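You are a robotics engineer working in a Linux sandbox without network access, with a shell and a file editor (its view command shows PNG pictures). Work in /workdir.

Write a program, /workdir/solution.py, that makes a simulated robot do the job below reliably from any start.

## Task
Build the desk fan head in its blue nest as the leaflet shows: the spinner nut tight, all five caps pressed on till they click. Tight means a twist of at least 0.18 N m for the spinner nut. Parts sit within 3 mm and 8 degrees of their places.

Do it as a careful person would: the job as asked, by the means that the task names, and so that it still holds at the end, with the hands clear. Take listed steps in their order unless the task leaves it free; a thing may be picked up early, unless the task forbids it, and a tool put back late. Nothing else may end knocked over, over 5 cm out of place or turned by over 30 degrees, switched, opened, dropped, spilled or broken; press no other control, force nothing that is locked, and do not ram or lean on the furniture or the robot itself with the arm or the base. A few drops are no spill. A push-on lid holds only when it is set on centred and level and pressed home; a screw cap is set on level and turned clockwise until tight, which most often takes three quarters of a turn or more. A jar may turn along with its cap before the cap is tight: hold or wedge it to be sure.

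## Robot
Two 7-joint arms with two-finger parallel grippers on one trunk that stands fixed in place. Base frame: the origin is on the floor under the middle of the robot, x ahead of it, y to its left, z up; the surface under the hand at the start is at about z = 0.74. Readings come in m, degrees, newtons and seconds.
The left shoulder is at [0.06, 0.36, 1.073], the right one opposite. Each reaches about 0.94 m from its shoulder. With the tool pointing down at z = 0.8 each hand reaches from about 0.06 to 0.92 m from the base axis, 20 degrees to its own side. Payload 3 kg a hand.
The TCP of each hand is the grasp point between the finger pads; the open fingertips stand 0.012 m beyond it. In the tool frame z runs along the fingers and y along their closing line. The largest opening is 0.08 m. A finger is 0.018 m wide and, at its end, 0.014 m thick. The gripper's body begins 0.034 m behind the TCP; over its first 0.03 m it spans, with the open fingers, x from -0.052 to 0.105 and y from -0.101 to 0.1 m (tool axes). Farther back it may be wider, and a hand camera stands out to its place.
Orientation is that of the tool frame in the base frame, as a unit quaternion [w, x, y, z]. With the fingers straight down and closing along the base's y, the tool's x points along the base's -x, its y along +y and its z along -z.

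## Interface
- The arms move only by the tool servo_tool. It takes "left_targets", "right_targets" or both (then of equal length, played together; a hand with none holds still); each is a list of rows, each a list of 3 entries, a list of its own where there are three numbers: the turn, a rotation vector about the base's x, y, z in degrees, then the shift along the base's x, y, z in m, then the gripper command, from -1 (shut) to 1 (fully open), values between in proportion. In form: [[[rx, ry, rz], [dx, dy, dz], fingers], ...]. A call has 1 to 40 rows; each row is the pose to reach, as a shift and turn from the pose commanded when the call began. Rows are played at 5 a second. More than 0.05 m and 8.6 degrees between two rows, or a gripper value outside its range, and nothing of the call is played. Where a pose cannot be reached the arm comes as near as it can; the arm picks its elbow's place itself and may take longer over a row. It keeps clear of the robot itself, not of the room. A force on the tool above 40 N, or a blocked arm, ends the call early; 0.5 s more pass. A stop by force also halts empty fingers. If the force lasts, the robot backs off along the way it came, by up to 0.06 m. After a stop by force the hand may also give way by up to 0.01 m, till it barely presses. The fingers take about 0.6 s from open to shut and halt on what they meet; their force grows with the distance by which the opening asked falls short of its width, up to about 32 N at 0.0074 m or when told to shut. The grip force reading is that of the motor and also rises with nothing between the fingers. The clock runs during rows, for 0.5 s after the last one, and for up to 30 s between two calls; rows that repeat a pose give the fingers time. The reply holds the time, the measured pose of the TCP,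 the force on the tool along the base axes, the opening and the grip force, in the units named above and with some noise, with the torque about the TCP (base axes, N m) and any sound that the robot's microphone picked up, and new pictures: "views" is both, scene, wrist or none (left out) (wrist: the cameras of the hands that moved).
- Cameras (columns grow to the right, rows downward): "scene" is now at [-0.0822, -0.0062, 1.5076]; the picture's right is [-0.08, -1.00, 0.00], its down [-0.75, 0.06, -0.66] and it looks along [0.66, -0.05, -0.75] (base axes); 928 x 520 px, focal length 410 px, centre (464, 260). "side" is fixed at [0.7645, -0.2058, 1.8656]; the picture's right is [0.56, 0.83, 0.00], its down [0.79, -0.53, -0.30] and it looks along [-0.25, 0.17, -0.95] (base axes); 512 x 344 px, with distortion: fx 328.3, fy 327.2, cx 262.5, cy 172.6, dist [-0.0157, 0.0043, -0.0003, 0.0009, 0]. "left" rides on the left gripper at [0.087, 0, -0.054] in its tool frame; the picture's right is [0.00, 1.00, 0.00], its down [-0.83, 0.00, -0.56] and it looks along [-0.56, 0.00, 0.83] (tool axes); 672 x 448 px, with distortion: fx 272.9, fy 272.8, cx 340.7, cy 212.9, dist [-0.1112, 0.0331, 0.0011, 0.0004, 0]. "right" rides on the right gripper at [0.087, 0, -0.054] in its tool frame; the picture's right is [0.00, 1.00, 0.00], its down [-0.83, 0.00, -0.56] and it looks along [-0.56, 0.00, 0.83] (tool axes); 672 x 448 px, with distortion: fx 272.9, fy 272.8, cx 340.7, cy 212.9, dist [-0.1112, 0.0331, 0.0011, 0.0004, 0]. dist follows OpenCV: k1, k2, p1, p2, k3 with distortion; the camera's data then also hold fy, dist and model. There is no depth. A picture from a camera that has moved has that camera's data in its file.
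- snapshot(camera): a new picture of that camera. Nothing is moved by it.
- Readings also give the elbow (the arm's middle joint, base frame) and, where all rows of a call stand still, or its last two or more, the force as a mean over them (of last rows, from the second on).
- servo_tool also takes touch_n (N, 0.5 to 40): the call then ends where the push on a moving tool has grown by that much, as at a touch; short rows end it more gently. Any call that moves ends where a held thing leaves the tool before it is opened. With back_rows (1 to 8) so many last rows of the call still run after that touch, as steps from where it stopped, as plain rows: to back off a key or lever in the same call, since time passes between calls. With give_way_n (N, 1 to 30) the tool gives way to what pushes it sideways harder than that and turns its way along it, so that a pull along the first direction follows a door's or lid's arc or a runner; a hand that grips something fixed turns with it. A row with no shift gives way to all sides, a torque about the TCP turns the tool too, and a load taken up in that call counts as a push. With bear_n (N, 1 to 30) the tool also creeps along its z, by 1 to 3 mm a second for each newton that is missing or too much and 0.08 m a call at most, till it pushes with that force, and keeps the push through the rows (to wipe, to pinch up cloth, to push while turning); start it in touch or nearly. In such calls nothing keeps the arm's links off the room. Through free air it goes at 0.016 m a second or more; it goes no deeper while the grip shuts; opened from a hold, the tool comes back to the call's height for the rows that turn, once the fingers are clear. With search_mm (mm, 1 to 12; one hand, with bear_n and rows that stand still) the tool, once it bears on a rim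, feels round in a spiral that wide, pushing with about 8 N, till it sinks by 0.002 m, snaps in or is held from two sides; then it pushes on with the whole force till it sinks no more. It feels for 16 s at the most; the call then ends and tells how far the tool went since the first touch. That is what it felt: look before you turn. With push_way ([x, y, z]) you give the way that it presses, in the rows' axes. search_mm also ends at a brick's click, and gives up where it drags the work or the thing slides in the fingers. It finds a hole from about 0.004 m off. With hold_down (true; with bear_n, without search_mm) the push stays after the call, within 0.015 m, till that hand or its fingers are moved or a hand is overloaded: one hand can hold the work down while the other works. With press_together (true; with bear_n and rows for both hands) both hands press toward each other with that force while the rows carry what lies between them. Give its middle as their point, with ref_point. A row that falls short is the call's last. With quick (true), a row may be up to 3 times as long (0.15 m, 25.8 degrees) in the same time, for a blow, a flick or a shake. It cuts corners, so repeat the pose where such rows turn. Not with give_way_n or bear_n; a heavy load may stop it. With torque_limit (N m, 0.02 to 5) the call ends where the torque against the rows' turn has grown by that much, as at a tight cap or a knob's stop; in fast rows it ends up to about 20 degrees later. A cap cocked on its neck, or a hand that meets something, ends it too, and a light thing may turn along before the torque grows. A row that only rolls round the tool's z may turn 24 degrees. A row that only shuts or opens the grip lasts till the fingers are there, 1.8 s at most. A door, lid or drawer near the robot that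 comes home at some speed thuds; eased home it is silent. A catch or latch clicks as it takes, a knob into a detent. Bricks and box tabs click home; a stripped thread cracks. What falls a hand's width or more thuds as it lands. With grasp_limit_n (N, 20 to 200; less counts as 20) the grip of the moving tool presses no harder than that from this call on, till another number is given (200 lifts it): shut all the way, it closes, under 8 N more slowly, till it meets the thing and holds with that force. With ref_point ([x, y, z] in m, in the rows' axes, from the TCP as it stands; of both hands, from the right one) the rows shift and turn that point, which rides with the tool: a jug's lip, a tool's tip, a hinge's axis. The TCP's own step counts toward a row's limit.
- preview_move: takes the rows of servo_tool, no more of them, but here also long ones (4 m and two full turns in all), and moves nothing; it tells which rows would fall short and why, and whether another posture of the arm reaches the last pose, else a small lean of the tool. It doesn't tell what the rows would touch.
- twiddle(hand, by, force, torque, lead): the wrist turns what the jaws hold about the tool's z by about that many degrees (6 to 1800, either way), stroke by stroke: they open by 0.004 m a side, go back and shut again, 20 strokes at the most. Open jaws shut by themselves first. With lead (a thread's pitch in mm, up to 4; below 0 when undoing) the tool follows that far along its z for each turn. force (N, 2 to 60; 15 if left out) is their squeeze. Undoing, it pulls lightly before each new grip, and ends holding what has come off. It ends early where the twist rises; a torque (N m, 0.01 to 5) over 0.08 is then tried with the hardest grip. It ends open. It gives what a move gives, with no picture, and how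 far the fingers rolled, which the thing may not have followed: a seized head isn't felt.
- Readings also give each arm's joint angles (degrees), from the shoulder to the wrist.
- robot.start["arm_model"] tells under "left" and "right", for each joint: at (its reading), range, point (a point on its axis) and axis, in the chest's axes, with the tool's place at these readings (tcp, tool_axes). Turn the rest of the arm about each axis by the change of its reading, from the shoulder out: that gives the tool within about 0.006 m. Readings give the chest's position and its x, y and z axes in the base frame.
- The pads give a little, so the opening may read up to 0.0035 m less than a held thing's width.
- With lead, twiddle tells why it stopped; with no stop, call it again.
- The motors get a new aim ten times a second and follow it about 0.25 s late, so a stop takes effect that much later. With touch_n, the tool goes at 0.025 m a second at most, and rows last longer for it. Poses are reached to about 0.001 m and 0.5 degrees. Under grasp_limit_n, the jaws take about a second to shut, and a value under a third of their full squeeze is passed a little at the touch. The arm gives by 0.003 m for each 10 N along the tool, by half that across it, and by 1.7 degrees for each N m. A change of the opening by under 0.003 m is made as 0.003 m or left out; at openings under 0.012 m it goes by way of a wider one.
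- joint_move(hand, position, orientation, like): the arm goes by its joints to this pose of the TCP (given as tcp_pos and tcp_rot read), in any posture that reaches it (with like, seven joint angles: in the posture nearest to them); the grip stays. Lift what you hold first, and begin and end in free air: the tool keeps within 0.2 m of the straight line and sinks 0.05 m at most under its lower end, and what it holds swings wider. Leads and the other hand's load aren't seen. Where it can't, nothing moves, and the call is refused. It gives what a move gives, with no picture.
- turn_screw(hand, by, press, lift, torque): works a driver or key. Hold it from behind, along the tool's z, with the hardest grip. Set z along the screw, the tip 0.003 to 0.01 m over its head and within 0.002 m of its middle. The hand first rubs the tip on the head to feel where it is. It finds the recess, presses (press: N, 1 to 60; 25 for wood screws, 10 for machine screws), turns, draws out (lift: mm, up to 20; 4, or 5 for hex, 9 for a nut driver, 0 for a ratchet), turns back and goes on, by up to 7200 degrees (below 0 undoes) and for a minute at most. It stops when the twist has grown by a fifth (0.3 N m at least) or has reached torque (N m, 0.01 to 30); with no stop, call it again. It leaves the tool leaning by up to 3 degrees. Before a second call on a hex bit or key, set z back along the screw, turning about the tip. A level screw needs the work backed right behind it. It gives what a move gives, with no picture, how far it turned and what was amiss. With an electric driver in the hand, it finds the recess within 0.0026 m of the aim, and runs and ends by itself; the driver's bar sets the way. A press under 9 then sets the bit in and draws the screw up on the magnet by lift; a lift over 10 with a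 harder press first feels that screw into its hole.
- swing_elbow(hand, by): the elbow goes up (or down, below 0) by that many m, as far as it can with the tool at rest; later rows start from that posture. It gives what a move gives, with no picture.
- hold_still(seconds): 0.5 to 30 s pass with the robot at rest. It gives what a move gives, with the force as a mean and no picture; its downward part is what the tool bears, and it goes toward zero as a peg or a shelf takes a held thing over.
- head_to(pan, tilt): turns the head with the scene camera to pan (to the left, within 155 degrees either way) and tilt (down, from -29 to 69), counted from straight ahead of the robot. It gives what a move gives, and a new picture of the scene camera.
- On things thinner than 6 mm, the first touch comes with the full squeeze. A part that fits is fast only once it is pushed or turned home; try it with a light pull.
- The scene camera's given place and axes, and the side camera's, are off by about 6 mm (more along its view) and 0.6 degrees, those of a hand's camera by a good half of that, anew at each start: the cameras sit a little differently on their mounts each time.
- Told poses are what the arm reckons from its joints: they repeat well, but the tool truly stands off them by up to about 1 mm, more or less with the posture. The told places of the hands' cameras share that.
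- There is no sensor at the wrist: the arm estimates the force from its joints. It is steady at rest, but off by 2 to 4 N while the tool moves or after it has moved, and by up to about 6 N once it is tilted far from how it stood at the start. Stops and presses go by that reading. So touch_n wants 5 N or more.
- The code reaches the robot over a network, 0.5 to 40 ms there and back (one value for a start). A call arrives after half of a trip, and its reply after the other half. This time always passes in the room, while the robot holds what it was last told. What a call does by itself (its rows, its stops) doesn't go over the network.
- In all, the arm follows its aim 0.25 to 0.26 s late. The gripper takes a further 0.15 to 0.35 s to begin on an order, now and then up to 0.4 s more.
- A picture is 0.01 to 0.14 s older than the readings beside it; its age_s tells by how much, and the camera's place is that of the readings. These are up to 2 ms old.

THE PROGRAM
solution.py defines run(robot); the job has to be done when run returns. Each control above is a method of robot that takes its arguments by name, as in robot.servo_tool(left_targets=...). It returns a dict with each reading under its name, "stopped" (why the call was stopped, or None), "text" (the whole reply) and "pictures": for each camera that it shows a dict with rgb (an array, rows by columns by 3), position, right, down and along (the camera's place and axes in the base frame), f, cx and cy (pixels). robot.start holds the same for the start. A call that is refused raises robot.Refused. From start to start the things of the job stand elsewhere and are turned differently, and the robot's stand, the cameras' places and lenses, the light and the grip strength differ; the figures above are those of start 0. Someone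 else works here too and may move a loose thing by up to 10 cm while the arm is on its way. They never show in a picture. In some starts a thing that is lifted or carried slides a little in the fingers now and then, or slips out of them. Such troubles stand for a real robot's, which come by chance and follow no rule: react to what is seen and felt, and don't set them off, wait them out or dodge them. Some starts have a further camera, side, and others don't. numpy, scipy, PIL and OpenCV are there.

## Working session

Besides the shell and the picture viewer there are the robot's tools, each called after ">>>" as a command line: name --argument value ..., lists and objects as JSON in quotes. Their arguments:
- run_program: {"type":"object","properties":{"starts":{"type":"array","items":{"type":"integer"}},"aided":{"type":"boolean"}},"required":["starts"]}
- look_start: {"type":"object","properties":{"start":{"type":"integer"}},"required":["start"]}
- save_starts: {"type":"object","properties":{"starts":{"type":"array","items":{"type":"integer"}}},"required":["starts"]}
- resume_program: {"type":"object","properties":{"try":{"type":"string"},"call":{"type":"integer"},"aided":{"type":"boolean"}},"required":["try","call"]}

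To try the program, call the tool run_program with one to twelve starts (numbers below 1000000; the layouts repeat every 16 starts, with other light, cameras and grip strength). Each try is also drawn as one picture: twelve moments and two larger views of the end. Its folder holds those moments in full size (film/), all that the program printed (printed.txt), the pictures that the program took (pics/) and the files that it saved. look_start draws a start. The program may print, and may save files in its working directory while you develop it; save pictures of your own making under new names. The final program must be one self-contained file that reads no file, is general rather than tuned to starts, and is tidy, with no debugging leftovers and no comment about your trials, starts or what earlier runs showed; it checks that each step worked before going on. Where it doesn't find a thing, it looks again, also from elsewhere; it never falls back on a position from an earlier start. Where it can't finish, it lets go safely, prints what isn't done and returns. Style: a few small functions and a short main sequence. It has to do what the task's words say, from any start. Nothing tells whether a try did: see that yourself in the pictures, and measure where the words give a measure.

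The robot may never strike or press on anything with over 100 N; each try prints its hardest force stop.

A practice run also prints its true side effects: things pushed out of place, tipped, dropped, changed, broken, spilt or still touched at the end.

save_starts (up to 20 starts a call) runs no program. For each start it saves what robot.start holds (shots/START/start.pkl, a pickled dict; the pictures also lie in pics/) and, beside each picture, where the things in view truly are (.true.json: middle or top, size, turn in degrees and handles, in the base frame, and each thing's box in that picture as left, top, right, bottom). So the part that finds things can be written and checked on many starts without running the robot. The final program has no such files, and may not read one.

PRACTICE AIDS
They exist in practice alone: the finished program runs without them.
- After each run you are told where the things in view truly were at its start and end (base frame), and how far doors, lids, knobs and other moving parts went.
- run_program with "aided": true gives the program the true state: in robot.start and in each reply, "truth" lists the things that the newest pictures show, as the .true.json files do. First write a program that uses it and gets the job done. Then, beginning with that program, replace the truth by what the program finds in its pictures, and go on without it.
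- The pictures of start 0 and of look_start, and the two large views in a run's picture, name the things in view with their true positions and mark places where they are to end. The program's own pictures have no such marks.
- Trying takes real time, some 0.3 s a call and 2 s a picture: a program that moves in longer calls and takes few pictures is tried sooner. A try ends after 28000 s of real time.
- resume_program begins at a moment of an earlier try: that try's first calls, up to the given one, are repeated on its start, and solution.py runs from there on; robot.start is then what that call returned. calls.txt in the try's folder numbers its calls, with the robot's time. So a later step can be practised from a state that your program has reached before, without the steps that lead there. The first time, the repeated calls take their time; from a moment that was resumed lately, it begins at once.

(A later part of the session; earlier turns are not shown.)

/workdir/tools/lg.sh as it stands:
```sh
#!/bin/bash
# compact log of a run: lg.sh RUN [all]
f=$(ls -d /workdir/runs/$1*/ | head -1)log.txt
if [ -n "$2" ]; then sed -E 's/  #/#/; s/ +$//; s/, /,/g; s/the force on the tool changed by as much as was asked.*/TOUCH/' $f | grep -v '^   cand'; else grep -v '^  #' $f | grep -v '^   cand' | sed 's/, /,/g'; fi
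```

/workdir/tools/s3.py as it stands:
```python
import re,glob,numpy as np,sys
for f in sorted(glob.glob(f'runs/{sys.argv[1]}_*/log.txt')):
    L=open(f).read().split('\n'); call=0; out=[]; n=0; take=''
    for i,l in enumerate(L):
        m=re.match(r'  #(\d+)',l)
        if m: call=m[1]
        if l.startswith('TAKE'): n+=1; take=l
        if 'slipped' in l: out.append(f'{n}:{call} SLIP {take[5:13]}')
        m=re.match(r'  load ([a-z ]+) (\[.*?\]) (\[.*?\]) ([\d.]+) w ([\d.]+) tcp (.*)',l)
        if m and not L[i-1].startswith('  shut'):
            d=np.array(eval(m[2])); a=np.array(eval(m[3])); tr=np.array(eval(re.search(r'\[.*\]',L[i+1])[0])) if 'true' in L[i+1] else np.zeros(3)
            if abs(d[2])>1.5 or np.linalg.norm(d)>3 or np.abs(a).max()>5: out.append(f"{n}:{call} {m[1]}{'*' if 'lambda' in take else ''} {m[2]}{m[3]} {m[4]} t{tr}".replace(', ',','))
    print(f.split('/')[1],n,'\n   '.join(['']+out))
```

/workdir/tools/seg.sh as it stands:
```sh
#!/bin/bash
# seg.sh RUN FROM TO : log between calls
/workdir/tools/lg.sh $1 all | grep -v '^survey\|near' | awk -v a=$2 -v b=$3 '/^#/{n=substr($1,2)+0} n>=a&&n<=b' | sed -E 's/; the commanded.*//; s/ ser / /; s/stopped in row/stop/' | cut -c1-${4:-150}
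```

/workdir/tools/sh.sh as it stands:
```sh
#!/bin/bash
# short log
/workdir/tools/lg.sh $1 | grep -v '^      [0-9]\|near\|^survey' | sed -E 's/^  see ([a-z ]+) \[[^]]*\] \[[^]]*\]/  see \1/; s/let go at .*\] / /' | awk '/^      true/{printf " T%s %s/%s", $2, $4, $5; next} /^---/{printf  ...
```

```bash
cd /workdir && cat src/20_arm.py src/60_parts.py
```

```text
# ---------------------------------------------------------------- arms

class Kinematics:
    """Forward and inverse kinematics of one arm, for many poses at once."""
    REST = np.array([0, 25, 0, 100, 0, 60, -45.0])
    STIFF = np.array([0.2, 0.1, 1.0, 0.0, 0.6, 0.1, 0.0])

    def __init__(self, model, chest):
        self.zero, self.limits = np.array(model["at"]), np.array(model["range"])
        self.limits = self.limits + [6, -6]
        self.limits[3] = 38, 160
        self.points = carry(chest, model["point"])
        self.axes = unit(np.array(model["axis"])) @ chest[:3, :3].T
        self.tool = chest @ pose(model["tcp"], Rotation.from_matrix(np.array(model["tool_axes"]).T).as_matrix())
        self.shoulder = self.points[0]

    def forward(self, joints):
        """Tool poses, and each joint's place and axis."""
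        joints = np.atleast_2d(joints)
        rotation, offset = np.tile(np.eye(3), (len(joints), 1, 1)), np.zeros((len(joints), 3))
        places, axes = [], []
        for point, axis, angles in zip(self.points, self.axes, np.radians(joints - self.zero).T):
            places.append(rotation @ point + offset)
            axes.append(rotation @ axis)
            cross = np.cross(np.eye(3), axis)
            spin = np.eye(3) + np.sin(angles)[:, None, None] * cross + (1 - np.cos(angles))[:, None, None] * (cross @ cross)
            rotation = rotation @ spin
            offset = places[-1] - rotation @ point
        tools = np.tile(np.eye(4), (len(joints), 1, 1))
        tools[:, :3, :3], tools[:, :3, 3] = rotation @ self.tool[:3, :3], rotation @ self.tool[:3, 3] + offset
        return tools, np.stack(places, 1), np.stack(axes, 1)

    def errors(self, tools, targets):
        twist = Rotation.from_matrix(targets[:, :3, :3] @ tools[:, :3, :3].transpose(0, 2, 1)).as_rotvec()
        return np.c_[targets[:, :3, 3] - tools[:, :3, 3], 0.2 * twist]

    def seeds(self, targets):
        joints = np.tile(self.REST, (len(targets), 1))
        way = targets[:, :3, 3] - 0.2 * targets[:, :3, 2] - self.shoulder
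        joints[:, 0] = np.degrees(np.arctan2(way[:, 1], way[:, 0])) * self.axes[0, 2]
        tools, _, axes = self.forward(joints)
        twist = Rotation.from_matrix(targets[:, :3, :3] @ tools[:, :3, :3].transpose(0, 2, 1)).as_rotvec(degrees=True)
        joints[:, 6] += (twist * axes[:, 6]).sum(1)
        return joints

    def solve(self, targets, joints=None):
        """Joint angles for these tool poses, and whether each pose is reached."""
        targets = np.array(targets).reshape(-1, 4, 4)
        joints = self.seeds(targets) if joints is None else np.array(np.broadcast_to(joints, (len(targets), 7)))
        for step in range(40):
            tools, places, axes = self.forward(joints)
            jacobian = np.concatenate([np.cross(axes, tools[:, None, :3, 3] - places), 0.2 * axes], 2).transpose(0, 2, 1)
            inside = np.minimum(joints - self.limits[:, 0], self.limits[:, 1] - joints)
            ease = 0.15 * self.STIFF * (self.REST - joints) + np.sign(self.limits.mean(1) - joints) * np.maximum(15 - inside, 0) * 0.4
            ease = np.radians(ease) * (step < 28)
            wanted = self.errors(tools, targets) - np.einsum("nij,nj->ni", jacobian, ease)
            gain = np.linalg.solve(jacobian @ jacobian.transpose(0, 2, 1) + 2e-4 * np.eye(6), wanted[..., None])
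            change = np.degrees(ease + (jacobian * gain).sum(1))
            change *= 20 / np.maximum(np.abs(change).max(1, keepdims=True), 20)
            joints = np.clip(joints + change, *self.limits.T)
        return joints, np.linalg.norm(self.errors(self.forward(joints)[0], targets), axis=1) < 0.7 * MM

    def strain(self, joints):
        """How awkward postures are: 0 in the middle of the ranges, about 1 for each joint at its end."""
        inside = np.minimum(joints - self.limits[:, 0], self.limits[:, 1] - joints)
        return (np.clip(1 - inside / 25, 0, 1) ** 2).sum(-1) + (np.abs(joints[..., [2, 4]]).sum(-1) / 150) ** 2


class Arm:
    """One arm with its gripper and camera. tool is the measured pose, aim the commanded one, load the part in the hand."""

    def __init__(self, robot, side):
        self.robot, self.side, self.fingers, self.load, self.snapped, self.refused = robot, side, 1.0, None, False, []
        start = robot.start
        self.chain = Kinematics(start["arm_model"][side], pose(start["chest position"], np.array(start["chest axes"]).T))
        self.read(start)
        self.told_mount = inverse(self.tool) @ camera_pose(start["pictures"][side])
        self.mount, self.gains = self.told_mount, np.ones(3)

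    def read(self, reply, aim=None):
        def get(name):
            return np.array(reply[f"{self.side}_{name}"])
        self.tool = pose(get("tcp_pos"), Rotation.from_quat(np.roll(get("tcp_rot"), -1)).as_matrix())
        self.joints, self.width, self.text = get("joint angles"), float(get("gripper_width")), reply["text"]
        self.snapped |= any(line.startswith("heard") and ("snap" in line or "click" in line) for line in self.text.splitlines())
        self.aim = self.tool if aim is None or reply.get("stopped") else aim
        return not reply.get("stopped")

    def call(self, control, aim=None, **arguments):
        """Runs one of the robot's controls, which is to end at the aim; tells whether it got to its end without a stop."""
        try:
            return self.read(control(**arguments), aim)
        except self.robot.Refused as refusal:
            raise Failed(f"the {self.side} arm refused a move: {refusal}") from refusal

    def play(self, tools, **options):
        rows = [[twist.tolist(), step.tolist(), self.fingers] for step, twist in (difference(self.aim, tool) for tool in tools)]
        return self.call(self.robot.servo_tool, None if "bear_n" in options else tools[-1], **{f"{self.side}_targets": rows}, **options)

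    def line(self, target, speed=0.2, rest=0, **options):
        """Moves the tool along a straight line."""
        length, angle = apart(self.aim, target)
        count = int(np.clip(np.ceil(max(length * 5 / speed, angle / 8)), 1, 40 - rest))
        return self.play([between(self.aim, target, k / count) for k in range(1, count + 1)] + [target] * rest, **options)

    def swing(self, target, joints, splits=2):
        """Goes by the joints, through free air; a way that is refused as a whole is taken in halves."""
        quaternion = np.roll(Rotation.from_matrix(target[:3, :3]).as_quat(), 1)
        try:
            self.call(self.robot.joint_move, target, hand=self.side, position=target[:3, 3].tolist(),
                      orientation=quaternion.tolist(), like=np.ravel(joints).tolist())
        except Failed:
            if not splits:
                self.refused.append(target)
                raise
            posture = (self.joints + joints) / 2
            halfway = pose((self.tool[:3, 3] + target[:3, 3]) / 2, self.chain.forward(posture)[0][0, :3, :3])
            self.swing(halfway, self.chain.solve(halfway, posture)[0], splits - 1)
            self.swing(target, joints, splits - 1)

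    def refusals(self, target):
        """How often the robot has found no way to about this pose."""
        return sum(np.dot(apart(target, other), (20, 0.04)) < 1 for other in self.refused)

    def open(self, width, rest=4, **options):
        self.fingers = float(np.clip(width / 0.04 - 1, -1, 1))
        return self.play([self.aim] * rest, **options)

    def look(self):
        picture = self.robot.snapshot(camera=self.side)["pictures"][self.side]
        self.tool = camera_pose(picture) @ inverse(self.told_mount)
        view = View(picture, self.tool @ self.mount, self.tool, self.width)
        view.rgb *= self.gains
        return view


# ---------------------------------------------------------------- the parts

def ramp(values, low, high):
    return np.clip((values - low) / (high - low), 0, 1)


def warm_colour(low, high, strength):
    """A test for colours between red (0) and yellow (1) that gives 0 to 1 for each pixel."""
    def test(pixels):
        red, green, blue = np.moveaxis(pixels, -1, 0)
        hue = (green - blue) / np.maximum(red - blue, 1)
        return ramp((red - blue) / (red + blue + 10), strength, strength + 0.15) * ramp(hue, low, low + 0.1) * ramp(hue, high, high - 0.1)
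    return test


def dark(pixels):
    return ramp(pixels.max(-1), 110, 45)


def white(pixels):
    return ramp(pixels.min(-1), 128, 180)


def cream(pixels):
    return ramp(pixels[..., 0] / (pixels[..., 2] + 1), 1.03, 1.1) * ramp(pixels.min(-1), 70, 100)


RED, ORANGE, YELLOW = warm_colour(-0.5, 0.22, 0.2), warm_colour(0.18, 0.75, 0.15), warm_colour(0.68, 1.4, 0.15)
STUDS = circle(90.0, 0, 4, phase=45)[:, :2]
HUB_POCKETS = [turn("z", yaw) @ shift(18.9 * MM, 0, 12 * MM) for yaw in range(0, 360, 60)]
RACK_POCKETS = [shift(-19.6 * MM, y * MM, 22 * MM) for y in range(-125, 126, 50)]
VANE = np.array([(5, 7.2, 13.8, 87.9), (9, 7.3, 14.9, 84.4), (13, 7.5, 17.4, 80.3), (18, 7.9, 22.4, 74.2), (23, 8.2, 28.7, 67.7),
                 (28, 8.5, 35.3, 60.7), (33, 8.8, 41.1, 53.2), (38, 9.1, 45, 44.9), (43, 9.5, 46.5, 37.6), (47.2, 9.6, 41.9, 35.9),
                 (50.4, 9.7, 31.9, 36.1), (53.1, 10.1, 18.1, 35.7)])


def blade_shape():
    """Root block, peg and vane; the origin is under the block, x runs outward. VANE holds x, z, chord and pitch."""
    rings = []
    for x, z, chord, pitch in VANE:
        _, along, normal = turn("x", pitch)[:3, :3].T
        middle = np.array([x, 0, z]) + np.outer(np.linspace(-0.5, 0.5, 5), chord * along)
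        rings.append(np.r_[middle - 0.85 * normal, middle[::-1] + 0.85 * normal] * MM)
    return Shape([block((-5, 5), (-6, 6), (0, 13.9)), block((-2.85, 2.85), (-4.35, 4.35), (-9.9, 0)), loft(rings)], colour=ORANGE)


def pocket_lines(pockets):
    mouth = np.array([(-2.88, -4.4, 0), (2.88, -4.4, 0), (2.88, 4.4, 0), (-2.88, 4.4, 0)]) * MM
    return [line for pocket in pockets for line in drawn_loop(carry(pocket, mouth) / MM)]


def hub_shape():
    return Shape([lathe([(26.3, 0), (26.3, 12)], 24)], pocket_lines(HUB_POCKETS) + drawn_loop(circle(6.0, 12, 6, phase=30)), spacing=MM)


def rack_shape():
    rails = [block((-28.6, -10.6), (-145, 145), (3, 22)), block((13, 32), (-135, 152), (3, 13.5))]
    return Shape([block((-35, 35), (-168, 168), (0, 3))] + rails, pocket_lines(RACK_POCKETS), spacing=2 * MM)


def studs_shape():
    pieces = []
    for stud in STUDS:
        pieces += [lathe([(7.3, 70.7), (7.3, 74.3)], 16, stud), lathe([(2.45, 74.3), (2.45, 115.2), (1.65, 116)], 12, stud)]
    return Shape(pieces, spacing=2 * MM)


def back_shape():
    rim = lathe([(84.2, 70), (84.2, 74.3), (80, 74.3), (80, 70)], 48, hollow=True)
    shaft = [lathe([(12, 58), (12, 58.4)], 24), lathe([(5.75, 58.4), (5.75, 78.6)], 6), lathe([(3.85, 78.6), (3.85, 110.6), (3.05, 111.4)], 12)]
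    return Shape([rim, *studs_shape().pieces, *shaft], spacing=2 * MM)


def nest_shape():
    pocket = drawn_loop(circle(28.4 * 2 ** 0.5, 29.4, 4, phase=45))
    return Shape([block((-41.7, 41.7), (-55.4, 55.4), (0, 6.6)), block((-41, 41), (-40, 40), (6.6, 29.4))], pocket, spacing=2 * MM)


def frame_pieces(height):
    """A rim with four lugs."""
    lugs = [lathe([(7.05, 0), (7.05, height), (3.05, height), (3.05, 0)], 16, stud, hollow=True) for stud in STUDS]
    return [lathe([(84.6, 0), (84.6, height), (80.6, height), (80.6, 0)], 48, hollow=True)] + lugs


SHAPES = {
    "back": back_shape(),
    "nest": nest_shape(),
    "rack": rack_shape(),
    "leaflet": Shape([loft([block((-4, 190), (-220, 220), (0, 1))[0][:4], block((145, 175), (-220, 220), (268, 269))[0][:4]])], spacing=1),
    "spacer": Shape([lathe([(12, 0), (12, 8.9), (6.3, 8.9), (5.8, 8.3), (5.8, 0)], hollow=True)], spacing=MM),
    "hub": hub_shape(),
    "blade": blade_shape(),
    "disc": Shape([lathe([(24.3, 0), (24.3, 9), (4.6, 9), (4.3, 8.5), (4.3, 0)], 48, hollow=True)], colour=ORANGE, spacing=MM),
    "nut": Shape([lathe([(14.4, 0), (14.4, 14.9), (12.5, 17)])], spacing=MM),
    "ring": Shape(frame_pieces(29.7), colour=YELLOW, spacing=2 * MM),
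    "guard": Shape(frame_pieces(3.9) + [lathe([(18, 20), (18, 31.7)]), lathe([(3.8, 31.7), (3.8, 37.6)], 12)], spacing=2 * MM),
    "stud cap": Shape([lathe([(7, 0), (7, 11.8), (5, 14)], 24)], colour=RED, spacing=MM),
    "centre cap": Shape([lathe([(17, 0), (17, 8.7), (13.9, 10.4)])], colour=YELLOW, spacing=MM),
}
# The room that things take up, which includes their wirework and the motor.
CAGE = lathe([(27, 51), (60, 52), (82, 70), (80, 70), (66, 59), (27, 53)], hollow=True)
BULKS = {**SHAPES, "back": Shape(SHAPES["back"].pieces + [CAGE, block((-27.4, 27.4), (-27.4, 27.4), (8.5, 53))], spacing=1),
         "guard": Shape(SHAPES["guard"].pieces + [lathe([(82, 2), (75, 9), (64, 17), (18, 22)])], spacing=1)}
CLOUDS = {kind: shape.scatter({"leaflet": 14, "nest": 4, "back": 4, "rack": 4, "guard": 4, "ring": 4}.get(kind, 2.2) * MM) for kind, shape in BULKS.items()}
# The holes that tell one end of a round part from the other.
HOLES = {"hub": Shape([], pocket_lines(HUB_POCKETS), spacing=MM),
         **{kind: Shape([], drawn_loop(circle(radius, 0, 16), -1)) for kind, radius in (("nut", 4.4), ("stud cap", 2.8), ("centre cap", 4.2))}}
MIDDLES = {kind: cloud.mean(0) for kind, cloud in CLOUDS.items()}
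SMALL_PARTS = ("disc", "hub", "nut", "spacer", "centre cap", "stud cap", "blade")
BLADE_ROOT, BLADE_PEG, ROOT_WIDTHS = np.array([0, 0, 7 * MM]), np.array([0, 0, -9.9 * MM]), (10 * MM, 13 * MM)
LYING = turn("y", 16.6) @ turn("x", -44.3)


class Thing:
    """Something on the bench or on the fan; members are the parts, placed in its frame, of one that is made of several."""

    def __init__(self, kind, frame):
        self.kind, self.frame, self.members = kind, frame, []
        self.shape, self.bulk, self.points = SHAPES[kind], BULKS[kind], CLOUDS[kind]

    def at(self, frame):
        thing = copy.copy(self)
        thing.frame = frame
        return thing

    def parts(self):
        return [member.at(self.frame @ member.frame) for member in self.members] or [self]

    def cloud(self):
        return carry(self.frame, self.points)

    def middle(self):
        return self.cloud().mean(0)

    def on_fan(self):
        return self.frame[2, 3] > TABLE + 46 * MM

    def face_up(self):
        """1 for a thing that lies the right way up (a blade: so that it can be stood on its peg), -1 for an overturned one."""
        return self.frame[2, :3] @ LYING[2, :3] if self.kind == "blade" else self.frame[2, 2]


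def cloud_of(things):
    return np.concatenate([np.zeros((1, 3))] + [thing.cloud() for thing in things])


def joined(parts):
    """Parts that are built on the first of them, as one thing of its kind."""
    whole = Thing(parts[0].kind, parts[0].frame)
    whole.members = members = [part.at(inverse(whole.frame) @ part.frame) for part in parts]
    whole.shape = Shape([(carry(part.frame, vertices), faces) for part in members for vertices, faces in part.shape.pieces], spacing=2 * MM)
    whole.bulk = Shape([(carry(part.frame, vertices), faces) for part in members for vertices, faces in part.bulk.pieces], spacing=1)
    whole.points = cloud_of(members)[1:]
    return whole
```

```bash
cd /workdir && for r in $(ls runs | grep -E '^(045|051|052|060)_'); do tools/sh.sh $r | grep -A3 'TAKE guard' | grep -E 'TAKE guard|FAILED' | tr '\n' ' ' | sed -E 's/#[0-9]+ \|TAKE guard//g; s/setting back//g'; echo " $r"; done; python3 tools/s3.py 060
```

```text
 right 0.0  lean 0.0  045_start48
 right 2.1  lean 24.0  045_start49
 right 0.0  lean -0.0  045_start50
 right 0.0  lean 0.0  045_start51
 right 0.0  lean -0.0  045_start52
 right 0.4  lean 8.0  045_start53
 right 0.0  lean 0.0  045_start54
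 right 0.0  lean -0.0  045_start55
 right 0.0  lean -0.0  051_start56
 right 0.0  lean 0.0  051_start57
 right 0.0  lean 0.0  051_start58
 051_start59
 right 0.2  lean -0.0  051_start60
 right 0.0  lean -0.0  051_start61
 right 0.4  lean -8.0  051_start62
 right 0.0  lean -0.0  051_start63
 right 0.0  lean 0.0  052_start64
 052_start65
 right 0.0  lean 0.0  052_start66
 right 0.0  lean 0.0  052_start67
 right 0.0  lean 0.0 FAILED the guard is not where it was  right 0.0  lean -0.0  052_start68
 052_start69
 right 0.0  lean -0.0  052_start70
 right 0.0  lean 0.0  052_start71
 052_start72
 052_start73
 right 0.0  lean -0.0  052_start74
 right 0.0  lean 0.0  052_start75
 right 0.2  lean -0.0  060_start76
 right 0.0  lean -0.0  060_start77
 right 0.4  lean -8.0  060_start78
 right 0.0  lean -0.0  060_start79
 right 0.0  lean 0.0  060_start80
 right 2.2  lean -24.0 FAILED the guard has slipped out of the fingers  right 2.3  lean -24.0 FAILED the guard has slipped out of the fingers  right 2.4  lean 24.0  060_start81
 right 0.0  lean -0.0  060_start82
 right 0.0  lean 0.0  060_start83
 060_start84
 right 0.4  lean 8.0  060_start85
 right 0.0  lean 0.0  060_start86
 right 0.0  lean 0.0  060_start87
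060_start76 29 
060_start77 21 
060_start78 26 
060_start79 31 
   7:300 SLIP blade ri
   14:603 blade* [-0.9,-0.1,-0.1][-0.3,6.8,0.1] 0.57 t[0.9 0.4 0.8]
   19:792 SLIP blade le
060_start80 22 
   9:373 blade* [-5.9,-0.0,-5.8][-0.2,20.4,-0.1] 0.25 t[ 4.  -0.1 -8.2]
   9:385 blade* [2.3,-0.0,-1.4][0.3,19.9,-0.3] 0.7 t[-0.3 -0.2  0.1]
   12:503 blade* [0.1,-0.1,-1.6][0.2,4.0,0.1] 0.55 t[-2.3  0.8  0.9]
060_start81 40 
   9:364 blade* [-0.8,-0.4,-5.4][-0.3,20.7,-0.7] 0.5 t[-0.9  0.2  1.5]
   9:376 blade* [2.7,0.1,-1.5][-0.1,-2.9,0.2] 0.64 t[-3.3  0.8  1.4]
   16:698 blade [-8.0,0.8,-2.4][0.5,30.1,1.0] 0.51 t[ 4.2 -0.3 -1.8]
   16:708 blade [2.9,-0.3,-1.4][0.2,-0.3,-0.0] 0.65 t[ 2.  -0.5 -0.4]
   27:1136 SLIP guard ri
   28:1178 SLIP guard ri
   30:1261 SLIP stud cap
   34:1469 SLIP stud cap
060_start82 23 
060_start83 25 
   21:889 stud cap [4.0,-0.0,-2.2][-0.0,0.9,-0.0] 0.87 t[-4.3  0.2  0.9]
   21:899 stud cap [-4.4,-0.0,2.2][-0.0,-0.2,-0.0] 0.74 t[ 1.3  0.8 -0.7]
060_start84 27 
   22:1263 back [0.2,0.2,-7.3][-1.0,-0.2,0.2] 0.72 t[0. 0. 0.]
   23:1372 back [-0.6,0.9,-9.9][-2.7,0.3,0.3] 0.64 t[0. 0. 0.]
060_start85 28 
060_start86 26 
060_start87 27 
```

```bash
cd /workdir && tools/sh.sh 060_start84 | cut -c1-200 | grep -n -B12 -A6 'did not get hold' | head -60; tools/sh.sh 060_start84 | cut -c1-160 | grep -E 'TAKE|FAILED' | tail -40
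```

```text
62- seated blade [0.7,-0.2,0.2] [-0.2,2.1,0.5] 0.66 T[-1.8,0.0,0.6] 2/2
63-#443 |TAKE blade left 0.9 root hub lean -2.1
64- see blade 0.78 0.83 3 [447.7,65.1,762.2] [-0.1,2.0,0.3] T[-1.0,0.0,-0.1] 2/2 | shut 11.3 [9.2,13.7]
65- load blade [0.0,0.1,0.2] [-0.3,0.1,0.5] 0.71 w 11.3 tcp [9.0,0.1,17.5] [-179.8,0.3,-179.7] T[-0.9,-0.3,0.1] 3/2
66- load blade [-0.1,0.1,-0.0] [-0.3,0.1,0.4] 0.62 w 11.3 tcp [9.1,0.2,17.6] [-179.5,0.4,-179.3] T[-1.2,0.0,0.0] 1/0
67- base hub [-0.6,0.1,0.4] [0.2,0.0,-0.0] 0.85 3 0.1 | sink 0.4 [0.5,-0.1]
68- seated blade [0.1,0.6,-0.1] [1.9,1.6,0.7] 0.69 T[-1.4,-0.4,0.7] 2/2
69-#482 |TAKE blade left 3.8 any None lean 0.0
70- see blade 0.79 0.81 3 [518.4,328.0,747.1] [-117.0,-4.4,-71.5] T[-0.9,0.5,0.5] 71/72 | shut 61.6 [24.9,69.4] |PUT lean -6.0 | short 0.4 T[-0.3,0.4,0.2] 47/46
71- lies [592.0,323.8,749.7] [63.0,16.9,-43.9] 0.88 1.0
72-#517 |TAKE blade left 0.1 <lambda> rack lean 0.0
73- see blade 0.78 0.72 3 [591.3,324.3,750.0] [63.1,17.2,-44.0] T[-0.4,-0.1,-0.5] 47/47 | shut 2.0 [10.0,13.0]
74:FAILED the fingers did not get hold of the blade
75- spot blade [592.3,395.4,747.6] 0.27
76- spot blade [589.3,86.4,747.6] 0.27
77- spot blade [586.3,422.4,747.6] 0.14
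78- tracked blade [] 0 3
79- tracked blade [] 0 3
80- tracked blade [] 0 3
FAILED the hub is not where it was
#185 |TAKE hub right 0.7 setting back lean -0.0
#220 |TAKE blade left 0.1 <lambda> rack lean 0.0
#268 |TAKE blade right 0.9 root hub lean -2.1
#308 |TAKE blade left 0.1 <lambda> rack lean 0.0
#357 |TAKE blade right 0.9 root hub lean -1.8
#397 |TAKE blade left 0.5 <lambda> rack lean 0.0
#443 |TAKE blade left 0.9 root hub lean -2.1
#482 |TAKE blade left 3.8 any None lean 0.0
#517 |TAKE blade left 0.1 <lambda> rack lean 0.0
FAILED the fingers did not get hold of the blade
#598 |TAKE blade right 4.1 any None lean 12.0
#634 |TAKE blade right 0.8 <lambda> rack lean 0.0
#677 |TAKE blade left 2.3 root hub lean -2.5
#717 |TAKE blade right 6.9 any None lean 0.0
#753 |TAKE blade right 0.1 <lambda> rack lean 0.0
#796 |TAKE blade right 2.1 root hub lean -1.7
FAILED no blade can be taken
FAILED no blade can be taken
#883 |TAKE back left 0.1 any None lean 0.0
#984 |TAKE back left 0.2 setting nest lean -0.0
FAILED no blade can be taken
FAILED no blade can be taken
FAILED the left hand did not get where it was to go
FAILED no blade can be taken
FAILED no blade can be taken
#1147 |TAKE back left 0.0 any None lean -0.0
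#1231 |TAKE back left 0.4 setting nest lean -8.0
FAILED the back does not go in |PUT lean -8.0 | short 0.5
#1339 |TAKE back left 0.1 setting nest lean -0.0
FAILED the back does not go in |PUT lean 0.4 | short 2.9
#1436 |TAKE back left 0.1 setting nest lean 0.0
FAILED the back does not go in |PUT lean 0.1 | short 0.5
#1557 |TAKE back left 0.0 setting nest lean 0.0
FAILED no blade can be taken
FAILED no blade can be taken
#1641 |TAKE back left 0.1 any None lean 0.0
#1702 |TAKE back left 0.0 setting nest lean -0.0
FAILED no blade can be taken
FAILED no blade can be taken
```

```bash
cd /workdir && tools/seg.sh 060_start84 525 540 260; ls runs/060_start84; grep -n '^53[0-9]\|^52[5-9]' runs/060_start84/calls.txt | cut -c1-300; cat exp/dev.py
```

```text
#526 l t931 p[593.4,331.4,798.9] F[0.1,0.1,0.1] w31.5
#527 l t932 p[582.9,402.7,808.9] F[0.7,0.9,0.9] w31.5
#529 l t934 p[593.2,331.4,798.7] F[-0.7,0.2,1.3] w31.5
  see blade [0.1,0.4,0.8] [0.3,0.1,-0.2] 0.78 0.72 3 [591.3,324.3,750.0] [63.1,17.2,-44.0]
      true [-0.4,-0.1,-0.5] tilt 47 47
#531 l t935 p[593.2,331.5,798.7] F[-0.7,0.2,1.4] w31.5
#532 l t936 p[592.1,331.4,798.7] F[-0.1,1.4,0.9] w31.5
#533 l t939 p[592.6,332.1,754.2] F[0.4,0.8,0.8] w31.5 {'touch_n': 7}
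#534 l t942 p[592.6,332.1,754.2] F[0.3,0.8,1.0] w2.0 {'grasp_limit_n': 20}
  shut 2.0 [10.0,13.0]
FAILED the fingers did not get hold of the blade
#535 l t943 p[592.5,332.1,754.2] F[0.2,0.8,0.9] w12.0
#536 l t944 p[591.8,332.2,769.4] F[0.5,1.0,-0.5] w12.0
#537 l t946 p[591.6,331.9,990.3] F[0.1,1.2,-0.8] w12.0
#538 joi l t953 p[516.0,368.4,1020.0] F[0.8,1.4,0.2] w12.0
#540 joi l t955 p[535.4,108.6,1019.7] F[-0.5,0.7,0.8] w12.0
calls.txt
film
film.png
log.txt
pics
printed.txt
solution.py
store.pkl
525:525 929.2 s snapshot
526:526 930.7 s servo_tool
527:527 932.3 s servo_tool
528:528 932.3 s snapshot
529:529 934.0 s servo_tool
530:530 934.0 s snapshot
531:531 935.3 s servo_tool
532:532 936.0 s servo_tool
533:533 938.8 s servo_tool
534:534 941.5 s servo_tool
535:535 943.1 s servo_tool
536:536 944.0 s servo_tool
537:537 946.1 s servo_tool
538:538 952.7 s joint_move
539:539 952.7 s snapshot


# ---- development only
import pickle, time, traceback, os
np.set_printoptions(suppress=True, linewidth=200)
_LOG = open('log.txt', 'w')
_STORE = []
_REC = [None]
def log(*a):
    print(*a, file=_LOG, flush=True)
def mm(v, n=1):
    v = (np.array(v) * 1e3).round(n); return (v if n else v.astype(int)).tolist()
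NAMES = {'spacer': 'spacer', 'hub': 'hub', 'blade': 'blade', 'disc': 'disc', 'nut': 'nut', 'ring': 'rim ring', 'guard': 'guard', 'stud cap': 'stud cap', 'centre cap': 'cent', 'back': 'back'}
def keep(tag, *things):
    truth = _REC[0].truth if _REC[0] else None
    if truth and tag in ('load', 'see', 'seated', 'put'):
        F = things[2]; c = CLOUDS[things[0]]; mid = carry(F, (c.min(0) + c.max(0)) / 2)
        ts = [t for t in (truth['things'] if isinstance(truth, dict) else truth) if NAMES[things[0]] in t['name']]
        if ts:
            t = min(ts, key=lambda t: np.linalg.norm(t['centre'] - mid))
            log('      true', mm(F[:3, :3].T @ (t['centre'] - mid)), 'tilt', t['tilt'], round(tilt(F)))
    _STORE.append((tag, *[pack(t) for t in things]))
def pack(t):
    if isinstance(t, View):
        d = {k: v for k, v in t.__dict__.items() if k in ('camera', 'tool', 'width', 'focal', 'centre', 'lens', 'side', 'call')}; d['gains'] = t.arm.gains.copy(); d['_view'] = 2; return d
    if isinstance(t, (list, tuple)): return [pack(x) for x in t]
    return t
def show(T):
    return f"{mm(T[:3,3])} {Rotation.from_matrix(T[:3,:3]).as_euler('ZYX',degrees=True).round(1).tolist()}".replace(', ', ',')
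_look = Arm.look
def _look2(self):
    v = _look(self); v.call, v.side, v.arm = _REC[0].n, self.side, self; return v
Arm.look = _look2
class Recorder:
    def __init__(self, robot):
        self._r = robot; self.start = robot.start; self.Refused = robot.Refused; self.n = 0; self.truth = robot.start.get('truth'); _REC[0] = self; self.t = 0
    def __getattr__(self, name):
        def call(**kw):
            self.n += 1
            if self.t > 4500: raise RuntimeError('too long')
            try:
                r = getattr(self._r, name)(**kw)
            except self.Refused as e:
                log(f'  #{self.n} {name} REFUSED {e}'); raise
            if 'truth' in r: self.truth = r['truth']
            side = kw.get('hand') or ('left' if 'left_targets' in kw else 'right')
            if side + '_tcp_pos' in r:
                self.t = r['time_s']
                o = {k: v for k, v in kw.items() if not k.endswith('targets') and k not in ('position', 'orientation', 'like', 'hand')}
                known = ('left_', 'right_', 'left joints', 'right joints', 'chest', 'head pan', 'time_s', 'pictures', 'stops so far')
                extra = ' | '.join(l for l in r['text'].split('\n') if not l.startswith(known))
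                log(f"  #{self.n} {name[:3]} {side[0]} t{r['time_s']:.0f} p{np.round(np.array(r[side+'_tcp_pos'])*1000,1).tolist()} F{r[side+'_force']} w{r[side+'_gripper_width']*1000:.1f} {o or ''} {extra}")
            return r
        return call
_run, _move = run, move
def move(bench, *a, **k):
    keep('state', _REC[0].n, [(t.kind, t.frame) for t in bench.fixtures], [(t.kind, t.frame) for t in bench.fan], [(t.kind, t.frame) for t in bench.loose], bench.area, [(x.mount, x.gains) for x in bench.arms])
    log(f'--- call {_REC[0].n} t {_REC[0].t:.0f}')
    return _move(bench, *a, **k)
def run(robot):
    t0 = time.process_time()
    if 'arm_model' in robot.start: keep('start', {**robot.start, 'pictures': {k: {a: b for a, b in p.items() if a != 'rgb'} for k, p in robot.start['pictures'].items()}})
    try:
        globals().get('experiment', _run)(Recorder(robot))
    except Exception:
        log(traceback.format_exc()); print(traceback.format_exc()[-600:])
    log('cpu', round(time.process_time() - t0), 'calls', _REC[0].n, 't', round(_REC[0].t))
    pickle.dump(_STORE, open('store.pkl', 'wb'))
def restore(robot, folder, call, start):
    """The bench as it was at a logged state of an earlier try."""
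    S = pickle.load(open(f'/workdir/runs/{folder}/store.pkl', 'rb'))
    _, n, fix, fan, loose, area, cams = [e for e in S if e[0] == 'state' and e[1] <= call][-1]
    now, first = robot.start, [e[1] for e in S if e[0] == 'start']
    robot.start = first[-1] if first else pickle.load(open(f'/workdir/shots/{start}/start.pkl', 'rb')); keep('start', robot.start)
    b = Bench(robot); b.area = np.array(area)
    b.fixtures, b.fan, b.loose = ([Thing(*t) for t in x] for x in (fix, fan, loose))
    for a, (m, g) in zip(b.arms, cams): a.read(now); a.mount, a.gains, a.fingers = m, g, a.width / 0.04 - 1
    b.progress = len(b.fan)
    for t in b.loose:
        if t.kind == 'back': b.lifted = joined([t])
    return b
def go_on(robot, folder, call, until=None, tries=5):
    global missing
    _missing = missing
    if until: missing = lambda b: _missing(b) if len(b.fan) < until else []
    b = restore(robot, folder, call, 0)
    for a in b.arms: a.fingers = -1 if a.width < 0.001 else a.fingers
    persist(b, build, tries); persist(b, stand_back, 5); print(missing(b))
```

```bash
cd /workdir && cat tools/s9.py; ls runs | tail -70 | tr '\n' ' '; python3 tools/s9.py 060 | tail -70; cat exp/i1.py
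```

```text
import re,glob,sys,numpy as np
rows=[]
for pre in sys.argv[1:]:
  for f in sorted(glob.glob(f'runs/{pre}*/log.txt')):
    T=open(f).read().split('--- call ')
    for seg in T[1:]:
        m=re.search(r'TAKE blade (\w+) [\d.]+ <lambda> rack',seg)
        if not m: continue
        s=re.search(r'see blade \S+ \S+ ([\d.]+) ([\d.]+) \d (\S+) (\S+)\n(?:      true (\[.*?\]))?',seg)
        sh=re.search(r'shut ([\d.]+)',seg)
        if not sh: continue
        pre_=seg[:sh.start()]
        calls=re.findall(r'#(\d+) ser . t\d+ p(\[.*?\]) F(\[.*?\]) w([\d.]+) (.*)',pre_)
        i=[k for k,c in enumerate(calls) if 'grasp_limit' in c[4]][0]
        p0,p1=eval(calls[i-1][1]),eval(calls[i][1]); 
        j=max(k for k,c in enumerate(calls[:i]) if eval(c[1])[2]>790)
        F=np.array(eval(calls[i-1][2]))-eval(calls[j][2])
        pos,ang=eval(s[3]),eval(s[4]); a=np.radians(ang[0]); R=np.array([[np.cos(a),-np.sin(a)],[np.sin(a),np.cos(a)]])
        rel=(np.array(p0[:2])-pos[:2])@R
        tyaw=float(re.search(r'TAKE.*\] \[([-\d.]+)',seg)[1])
        ok=10<float(sh[1])<13
        rows.append((ok,f.split('/')[1][1:].replace('start',''),calls[i][0],m[1][0],round((tyaw-ang[0])%360),sh[1],rel.round(1).tolist(),p0[2],p1[2],round(F[2],1),pos[2],ang[1:],s[5], 'H' if 'heard' in calls[i][4] else ''))
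print(len(rows), sum(r[0] for r in rows))
for r in rows:
    if not r[0]: print(*r[1:])
for side in 'lr':
    g=[r for r in rows if r[0] and r[3]==side]
    A=np.array([[*r[6],r[7],r[8],r[9],r[10],*r[11],*(eval(r[12]) if r[12] else [np.nan]*3)] for r in g])
    A[np.abs(A[:,-3:]).max(1)>6,-3:]=np.nan
    np.set_printoptions(suppress=True,linewidth=200,precision=1)
    print(side,len(g),sum(abs(r[4]-180)<20 for r in g)); print(np.nanpercentile(A,[0,10,50,90,100],axis=0))
035_start30 035_start31 035_start36 035_start37 035_start44 036_start25 037_start25 038_start19 039_start19 040_start19 041_start19 042_start19 043_start26 044_start27 045_start48 045_start49 045_start50 045_start51 045_start52 045_start53 045_start54 045_start55 046_start55 047_start55 048_start55 049_start55 050_start55 051_start56 051_start57 051_start58 051_start59 051_start60 051_start61 051_start62 051_start63 052_start64 052_start65 052_start66 052_start67 052_start68 052_start69 052_start70 052_start71 052_start72 052_start73 052_start74 052_start75 053_start64 053_start70 054_start64 054_start66 054_start68 054_start70 055_start74 056_start74 057_start74 058_start65 059_start73 060_start76 060_start77 060_start78 060_start79 060_start80 060_start81 060_start82 060_start83 060_start84 060_start85 060_start86 060_start87 57 54
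60_76 579 l 182 14.1 [7.4, 3.0] 754.0 754.2 0.0 750.4 [17.3, -44.3] [-0.0, 0.2, -0.5] 
60_84 534 l 181 2.0 [7.5, 2.4] 754.2 754.2 -0.1 750.0 [17.2, -44.0] [-0.4, -0.1, -0.5] 
60_87 337 r 182 0.0 [7.7, 2.7] 754.0 754.1 0.2 749.7 [16.9, -44.2] [-0.5, -0.2, -0.3] 
l 38 38
[[  6.7   2.6 753.6 753.9  -1.7 749.2  16.7 -44.5  -1.7  -0.7  -1. ]
 [  7.    2.7 753.9 754.   -1.3 749.6  16.9 -44.4  -1.   -0.5  -0.9]
 [  7.6   2.9 754.3 754.4   0.3 750.   17.2 -44.2  -0.6  -0.   -0.5]
 [  7.9   3.2 754.6 754.6   1.1 750.3  17.5 -44.   -0.1   0.4   0.1]
 [  8.3   3.5 754.7 755.1   2.2 750.6  17.6 -43.4   0.7   0.8   0.4]]
r 16 15
[[  7.1   2.6 753.8 754.   -0.5 749.1  16.5 -44.6  -1.2  -0.8  -0.7]
 [  7.2   2.7 754.  754.1  -0.4 749.5  16.9 -44.5  -1.2  -0.7  -0.5]
 [  7.5   2.9 754.3 754.3   0.5 749.7  17.1 -44.2  -0.5   0.1  -0.1]
 [  7.8   3.3 754.5 754.5   2.2 750.1  17.3 -44.    0.    0.6   0.2]
 [  7.9   3.4 754.6 754.6   3.8 750.7  17.3 -43.8   0.4   0.8   0.3]]
RANGES = (6, 2.8, -4, -8), (14, 5.5, 4, 8)
TRIALS = 100
RNG = np.random.default_rng()
def experiment(robot):
    b = Bench(robot); get_ready(b); survey(b); A = b.arms[0]
    spots, costs = free_spots(b, 'ring'); home = np.r_[spots[np.linalg.norm(spots - (0.62, 0.42), axis=1).argmin()], 0.75]; log('home', home)
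    t = min((t for t in b.loose if t.kind == 'blade'), key=lambda t: np.linalg.norm(t.middle() - home)); b.loose.remove(t); mid = t.middle()
    yaw0 = wrap(heading(t.frame), 180); H = shift(*mid[:2], 0.82) @ downward(yaw0); travel(b, A, H, A.chain.solve(H)[0]); trial = odd = 0
    while trial < TRIALS and odd < 25:
        var = tuple(RNG.uniform(*RANGES).round(1).tolist())
        A.open(32 * MM, 1); H = shift(*mid[:2], 0.81) @ downward(yaw0); A.line(H @ shift(-0.06, 0.035), rest=1); vs = [A.look()]; A.line(H, rest=1); vs.append(A.look())
        t = find('blade', vs, mid[:2, None] + (-0.06, 0.06), b.things())
        try:
            if t is None:
                odd += 3; known = list(b.loose); survey(b); t = max((t for t in b.loose if t.kind == 'blade'), key=lambda t: min(np.linalg.norm(t.middle() - k.middle()) for k in known)); b.loose.remove(t); log('lost', show(t.frame))
                mid = t.middle(); H = shift(*mid[:2], 0.82) @ downward(yaw0); travel(b, A, H, A.chain.solve(H)[0]); continue
            if not upending_grips(t, b.cloud()) or abs(wrap(heading(t.frame) - yaw0)) > 80 or trial + odd == 0:
                odd += 1; log('odd', show(t.frame)); b.loose.append(t); arms, b.arms = b.arms, [A]; w = best_way(b, t, any_grips(t)); b.arms = arms; expect(w, 'no way'); take(b, w)
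                tool = resting_attitudes(A, A.width + 0.01)[0][1]; tool = shift(*home[:2]) @ turn('z', yaw0 - heading(tool @ A.load.frame)) @ tool
                travel(b, A, shift(z=0.05) @ tool, A.chain.solve(tool)[0]); lower(A, tool, touch=6); mid = let_go(A, 0.01).middle()
                H = shift(*mid[:2], 0.81) @ downward(yaw0); travel(b, A, H, A.chain.solve(H)[0]); continue
        except Failed as e:
            log('odd fail', e); A.load = None; b.loose = [x for x in b.loose if x is not t]; continue
        trial += 1
        grip = upending_grips(t, b.cloud())[0]
        G = upright(t) @ shift((var[0] - 2) * MM, (var[2:] or [0])[0] * MM, var[1] * MM) @ downward(var[3])
        A.line(shift(z=0.03) @ G, 0.1, rest=1); short = lower(A, G, touch=7); mid = t.middle()
        try:
            stand_up(A, t)
            log('T', var, mm(A.width), show(inverse(A.load.frame)))
            F = A.tool @ A.load.frame; T = A.aim
            D = shift(*home[:2]) @ turn('z', wrap(yaw0 - heading(F))) @ shift(*-carry(F, MIDDLES['blade'])[:2]); A.line(shift(z=0.006) @ T); A.line(D @ shift(z=0.002) @ T, 0.05, rest=1); mid = home.copy()
        except Failed:
            log('T', var, mm(A.width), 'FAIL')
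        A.load = None; A.open(0.025, 5); A.line(shift(z=0.03) @ A.aim)
```

```bash
cd /workdir && grep -A22 'def stand_up' tmp/src_051/85_handle.py; for r in runs/0[345]*; do n=$(grep -c '^T ' $r/log.txt); [ "$n" != 0 ] && echo $r $n fail $(grep -c '^T .*FAIL' $r/log.txt) lost $(grep -c '^lost' $r/log.txt); done 2>/dev/null; python3 tools/s9.py 045 051 052 | head -30
```

```text
def stand_up(arm, lying, held):
    """Shuts the fingers on a lying blade's root, which stands it on its peg, and then shifts them to hold it as wanted."""
    shut_on(arm, lying, ROOT_WIDTHS)
    find_root(arm)
    blade, arm.load = arm.tool @ arm.load.frame, None
    along = (blade @ held - arm.tool)[:3, 3] @ arm.tool[:3, 0]
    arm.open(arm.width + 3.2 * MM)
    arm.line(shift(z=9.5 * MM) @ arm.aim @ shift(x=along), 0.02, rest=1)
    shut_on(arm, lying.at(blade), ROOT_WIDTHS)
    find_root(arm, range(-8, 9, 2))


def grasp(arm, thing, grip):
    """Takes hold of the part between the open fingers and works out how it sits in them."""
    if grip.upends:
        stand_up(arm, thing, grip.held)
    elif grip.held is None:
        shut_on(arm, thing, (0.4 * grip.width, grip.opening))
        if thing.kind == "blade" and ROOT_WIDTHS[0] < arm.width < ROOT_WIDTHS[1] and abs(arm.load.frame[1, 0]) < 0.3:
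            find_root(arm)
    else:
        shut_on(arm, thing, grip.width + np.array([-2.5, 2]) * MM)
        arm.load.frame = shift(y=-carry(arm.load.frame, grip.held[:3, 3])[1]) @ arm.load.frame
runs/032_start24 36 fail 5 lost 0
runs/033_start24 56 fail 2 lost 0
runs/053_start64 64 fail 1 lost 0
runs/053_start70 64 fail 12 lost 0
runs/054_start64 100 fail 29 lost 0
runs/054_start66 100 fail 17 lost 0
runs/054_start68 100 fail 32 lost 0
runs/054_start70 100 fail 25 lost 1
134 121
45_48 569 r 180 14.1 [6.9, 1.5] 754.2 754.4 0.6 750.3 [17.4, -44.1] [0.3, 0.1, -0.3] 
45_53 594 r 180 0.3 [7.3, 1.9] 754.7 753.7 1.2 749.0 [16.8, -44.0] [-0.9, -0.6, 0.0] 
45_55 563 l 180 14.5 [7.3, 1.8] 754.7 754.7 1.3 750.4 [17.3, -44.5] [-0.0, 0.8, 0.0] 
51_59 205 l 180 15.6 [7.0, 2.7] 754.6 754.7 0.3 749.8 [17.1, -44.3] [-0.7, 0.1, -0.2] 
51_62 277 l 179 14.0 [7.2, 2.1] 754.4 754.5 0.1 749.5 [17.1, -44.2] [-0.1, -0.3, 0.1] 
51_63 131 l 180 6.2 [6.8, 2.0] 754.4 754.9 -0.3 750.3 [17.4, -44.0] [-0.6, 1.0, 0.2] 
52_66 350 r 180 14.6 [7.1, 1.8] 754.6 755.0 2.0 750.0 [17.1, -44.3] [-1.0, 0.7, 0.1] 
52_66 392 l 181 4.2 [7.2, 1.7] 754.3 754.6 2.6 750.5 [16.6, -45.0] [-0.4, 0.9, -0.5] 
52_69 766 l 180 15.0 [7.5, 2.0] 754.5 754.7 3.1 749.4 [16.9, -43.8] [-1.5, -0.1, -0.3] 
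52_69 807 l 180 0.0 [6.4, 2.0] 754.8 753.8 -0.7 749.5 [17.1, -44.1] [-1.3, -0.0, -0.2] H
52_72 473 l 180 14.3 [7.4, 1.8] 754.6 754.5 2.9 749.8 [17.0, -43.5] [-0.9, -0.0, -0.4] 
52_73 354 l 179 0.0 [7.0, 2.0] 754.6 754.6 -0.9 749.7 [17.4, -44.3] [-0.1, -0.1, 0.1] 
52_75 299 l 0 14.0 [7.0, 1.6] 754.3 754.5 0.9 749.9 [16.8, -44.0] [0.4, 0.4, 0.1] 
l 87 83
[[  6.5   1.3 753.9 753.9  -2.6 749.   16.5 -44.7  -2.   -0.7  -1.7]
 [  6.7   1.7 754.1 754.1  -0.9 749.4  16.8 -44.5  -1.3  -0.4  -0.8]
 [  7.    2.  754.3 754.4   0.5 749.8  17.1 -44.2  -0.7   0.   -0.2]
 [  7.3   2.3 754.7 754.7   2.  750.4  17.3 -43.8   0.2   0.5   0.3]
 [  7.7   2.7 755.2 755.3   3.3 751.6  17.7 -43.6   0.7   0.9   0.7]]
r 34 33
[[  6.5   1.5 753.6 753.3  -1.3 748.7  14.2 -44.8  -1.4  -0.8  -1.5]
 [  6.7   1.6 753.9 753.9  -1.  749.1  16.8 -44.6  -1.   -0.4  -0.8]
 [  7.    2.  754.3 754.4   0.4 749.8  17.1 -44.3  -0.6   0.1  -0.1]
 [  7.3   2.3 754.7 754.6   1.8 750.5  17.4 -44.    0.2   0.5   0.8]
 [  7.5   2.7 756.3 756.3   3.2 750.9  17.6 -42.6   1.3   0.9   1.2]]
```

```bash
cd /workdir && for r in 053_start64 053_start70 054_start64 054_start66 054_start68 054_start70; do echo $r $(grep '^T .*FAIL' runs/$r/log.txt | sed -E 's/.*\) ([0-9.]+) FAIL/\1/' | sort -n | tr '\n' ' '); done; for x in "045_start53 594" "051_start63 131" "052_start66 392" "052_start69 807" "052_start73 354" "060_start87 337"; do set -- $x; echo "== $x"; tools/lg.sh $1 all | awk -v a=$2 '/^#/{n=substr($1,2)+0} n>=a-1&&n<=a+60' | grep -E "^#$2 |survey" | head -2 | sed -E "s/\('(nest|leaflet|back|ring|guard|disc|hub|nut|spacer|centre cap|stud cap)', \[[^]]*\]\),? ?//g" | cut -c1-330; done
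```

```text
053_start64 0.0
053_start70 0.0 8.7 8.7 14.3 14.6 14.6 14.6 14.9 14.9 15.2 15.2 15.5
054_start64 0.0 0.0 0.0 0.0 0.0 0.0 0.0 0.0 4.0 4.7 14.6 14.6 15.2 15.5 15.8 16.1 16.4 16.4 16.4 16.4 16.7 16.7 16.7 17.0 17.7 17.7 18.9 19.2 19.5
054_start66 0.0 0.0 0.0 0.0 0.0 0.0 0.0 0.0 0.0 0.0 0.0 0.6 0.8 14.0 14.3 16.0 16.5
054_start68 0.0 0.0 0.0 0.0 0.0 0.0 0.0 0.0 0.0 0.0 0.0 0.0 0.0 0.0 0.0 0.0 0.0 0.0 0.0 0.0 0.0 0.0 0.0 0.0 0.0 0.0 3.4 7.6 15.7 16.0 16.5 16.7
054_start70 0.0 0.0 0.0 0.0 0.0 4.3 9.3 14.9 15.8 16.1 16.4 16.7 16.7 16.7 16.7 17.0 17.0 17.0 17.0 17.4 17.4 18.6 18.9 19.2 19.2
== 045_start53 594
#594 ser r t1008 p[701.8,-314.8,753.7] F[0.6,0.9,2.6] w13.7 {'grasp_limit_n': 20} stopped in row 1 (right hand): the held thing left the tool; the commanded pose is now the measured one
survey [('nest',[754,-120,740]),('leaflet',[974,-27,740]),('rack',[617,140,739]),('back',[755,-121,739]),('spacer',[755,-121,797]),('hub',[755,-121,806]),('blade',[771,-112,818]),('blade',[739,-111,818]),('blade',[755,-140,818]),('blade',[771,-131,818]),('ring',[789,183,739]),('guard',[836,-491,739]),('disc',[620,-607,739]),('nu
== 051_start63 131
#131 ser l t230 p[551.3,298.3,754.9] F[-0.8,-0.5,1.5] w6.2 {'grasp_limit_n': 20}
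survey [('nest',[605,-171,740]),('leaflet',[837,-218,740]),('rack',[467,89,740]),('back',[605,-170,740]),('spacer',[605,-170,798]),('hub',[605,-170,807]),('ring',[725,117,740]),('guard',[696,-517,739]),('disc',[453,-433,740]),('nut',[456,-153,740]),('centre cap',[435,-503,741]),('stud cap',[409,-346,740]),('stud cap',[691,-351,7
== 052_start66 392
#392 ser l t669 p[644.5,149.8,754.6] F[-0.7,-1.4,1.3] w4.5 {'grasp_limit_n': 20}
survey [('nest',[704,-169,740]),('leaflet',[952,-171,740]),('rack',[565,91,741]),('back',[706,-170,740]),('spacer',[706,-170,798]),('hub',[705,-170,806]),('blade',[721,-179,818]),('blade',[705,-151,818]),('blade',[688,-179,818]),('ring',[779,78,738]),('guard',[784,-375,739]),('disc',[734,-544,739]),('nut',[506,-5,740]),('centre 
== 052_start69 807
#807 ser l t1375 p[549.2,24.9,753.8] F[1.2,-1.4,2.4] w0.0 {'grasp_limit_n': 20} heard: thud,thud,thud,thud
survey [('nest',[754,-120,740]),('leaflet',[974,-27,740]),('rack',[617,140,739]),('back',[754,-120,739]),('spacer',[754,-120,797]),('hub',[755,-121,806]),('blade',[772,-112,818]),('blade',[739,-111,818]),('blade',[755,-140,818]),('blade',[756,-102,818]),('blade',[771,-131,818]),('ring',[790,183,739]),('guard',[837,-491,738]),('d
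== 052_start73 354
#354 ser l t576 p[807.2,107.8,754.6] F[0.9,1.1,-1.8] w0.0 {'grasp_limit_n': 20}
survey [('nest',[656,-19,740]),('leaflet',[904,38,740]),('rack',[518,241,739]),('back',[655,-20,738]),('spacer',[655,-20,797]),('hub',[656,-20,806]),('blade',[655,-39,818]),('blade',[672,-10,818]),('blade',[639,-10,818]),('ring',[730,321,740]),('guard',[717,-294,737]),('disc',[736,-486,738]),('nut',[680,127,739]),('centre cap',[
== 060_start87 337
#337 ser r t598 p[510.0,-473.5,754.1] F[0.1,-0.9,0.6] w0.0 {'grasp_limit_n': 20}
survey [('nest',[605,-70,740]),('leaflet',[865,15,740]),('rack',[467,190,740]),('back',[605,-70,740]),('spacer',[605,-70,798]),('hub',[604,-69,806]),('blade',[621,-60,818]),('blade',[588,-60,818]),('ring',[698,244,739]),('guard',[714,-393,740]),('disc',[503,-293,739]),('nut',[814,-175,740]),('centre cap',[563,-218,740]),('stud c
```

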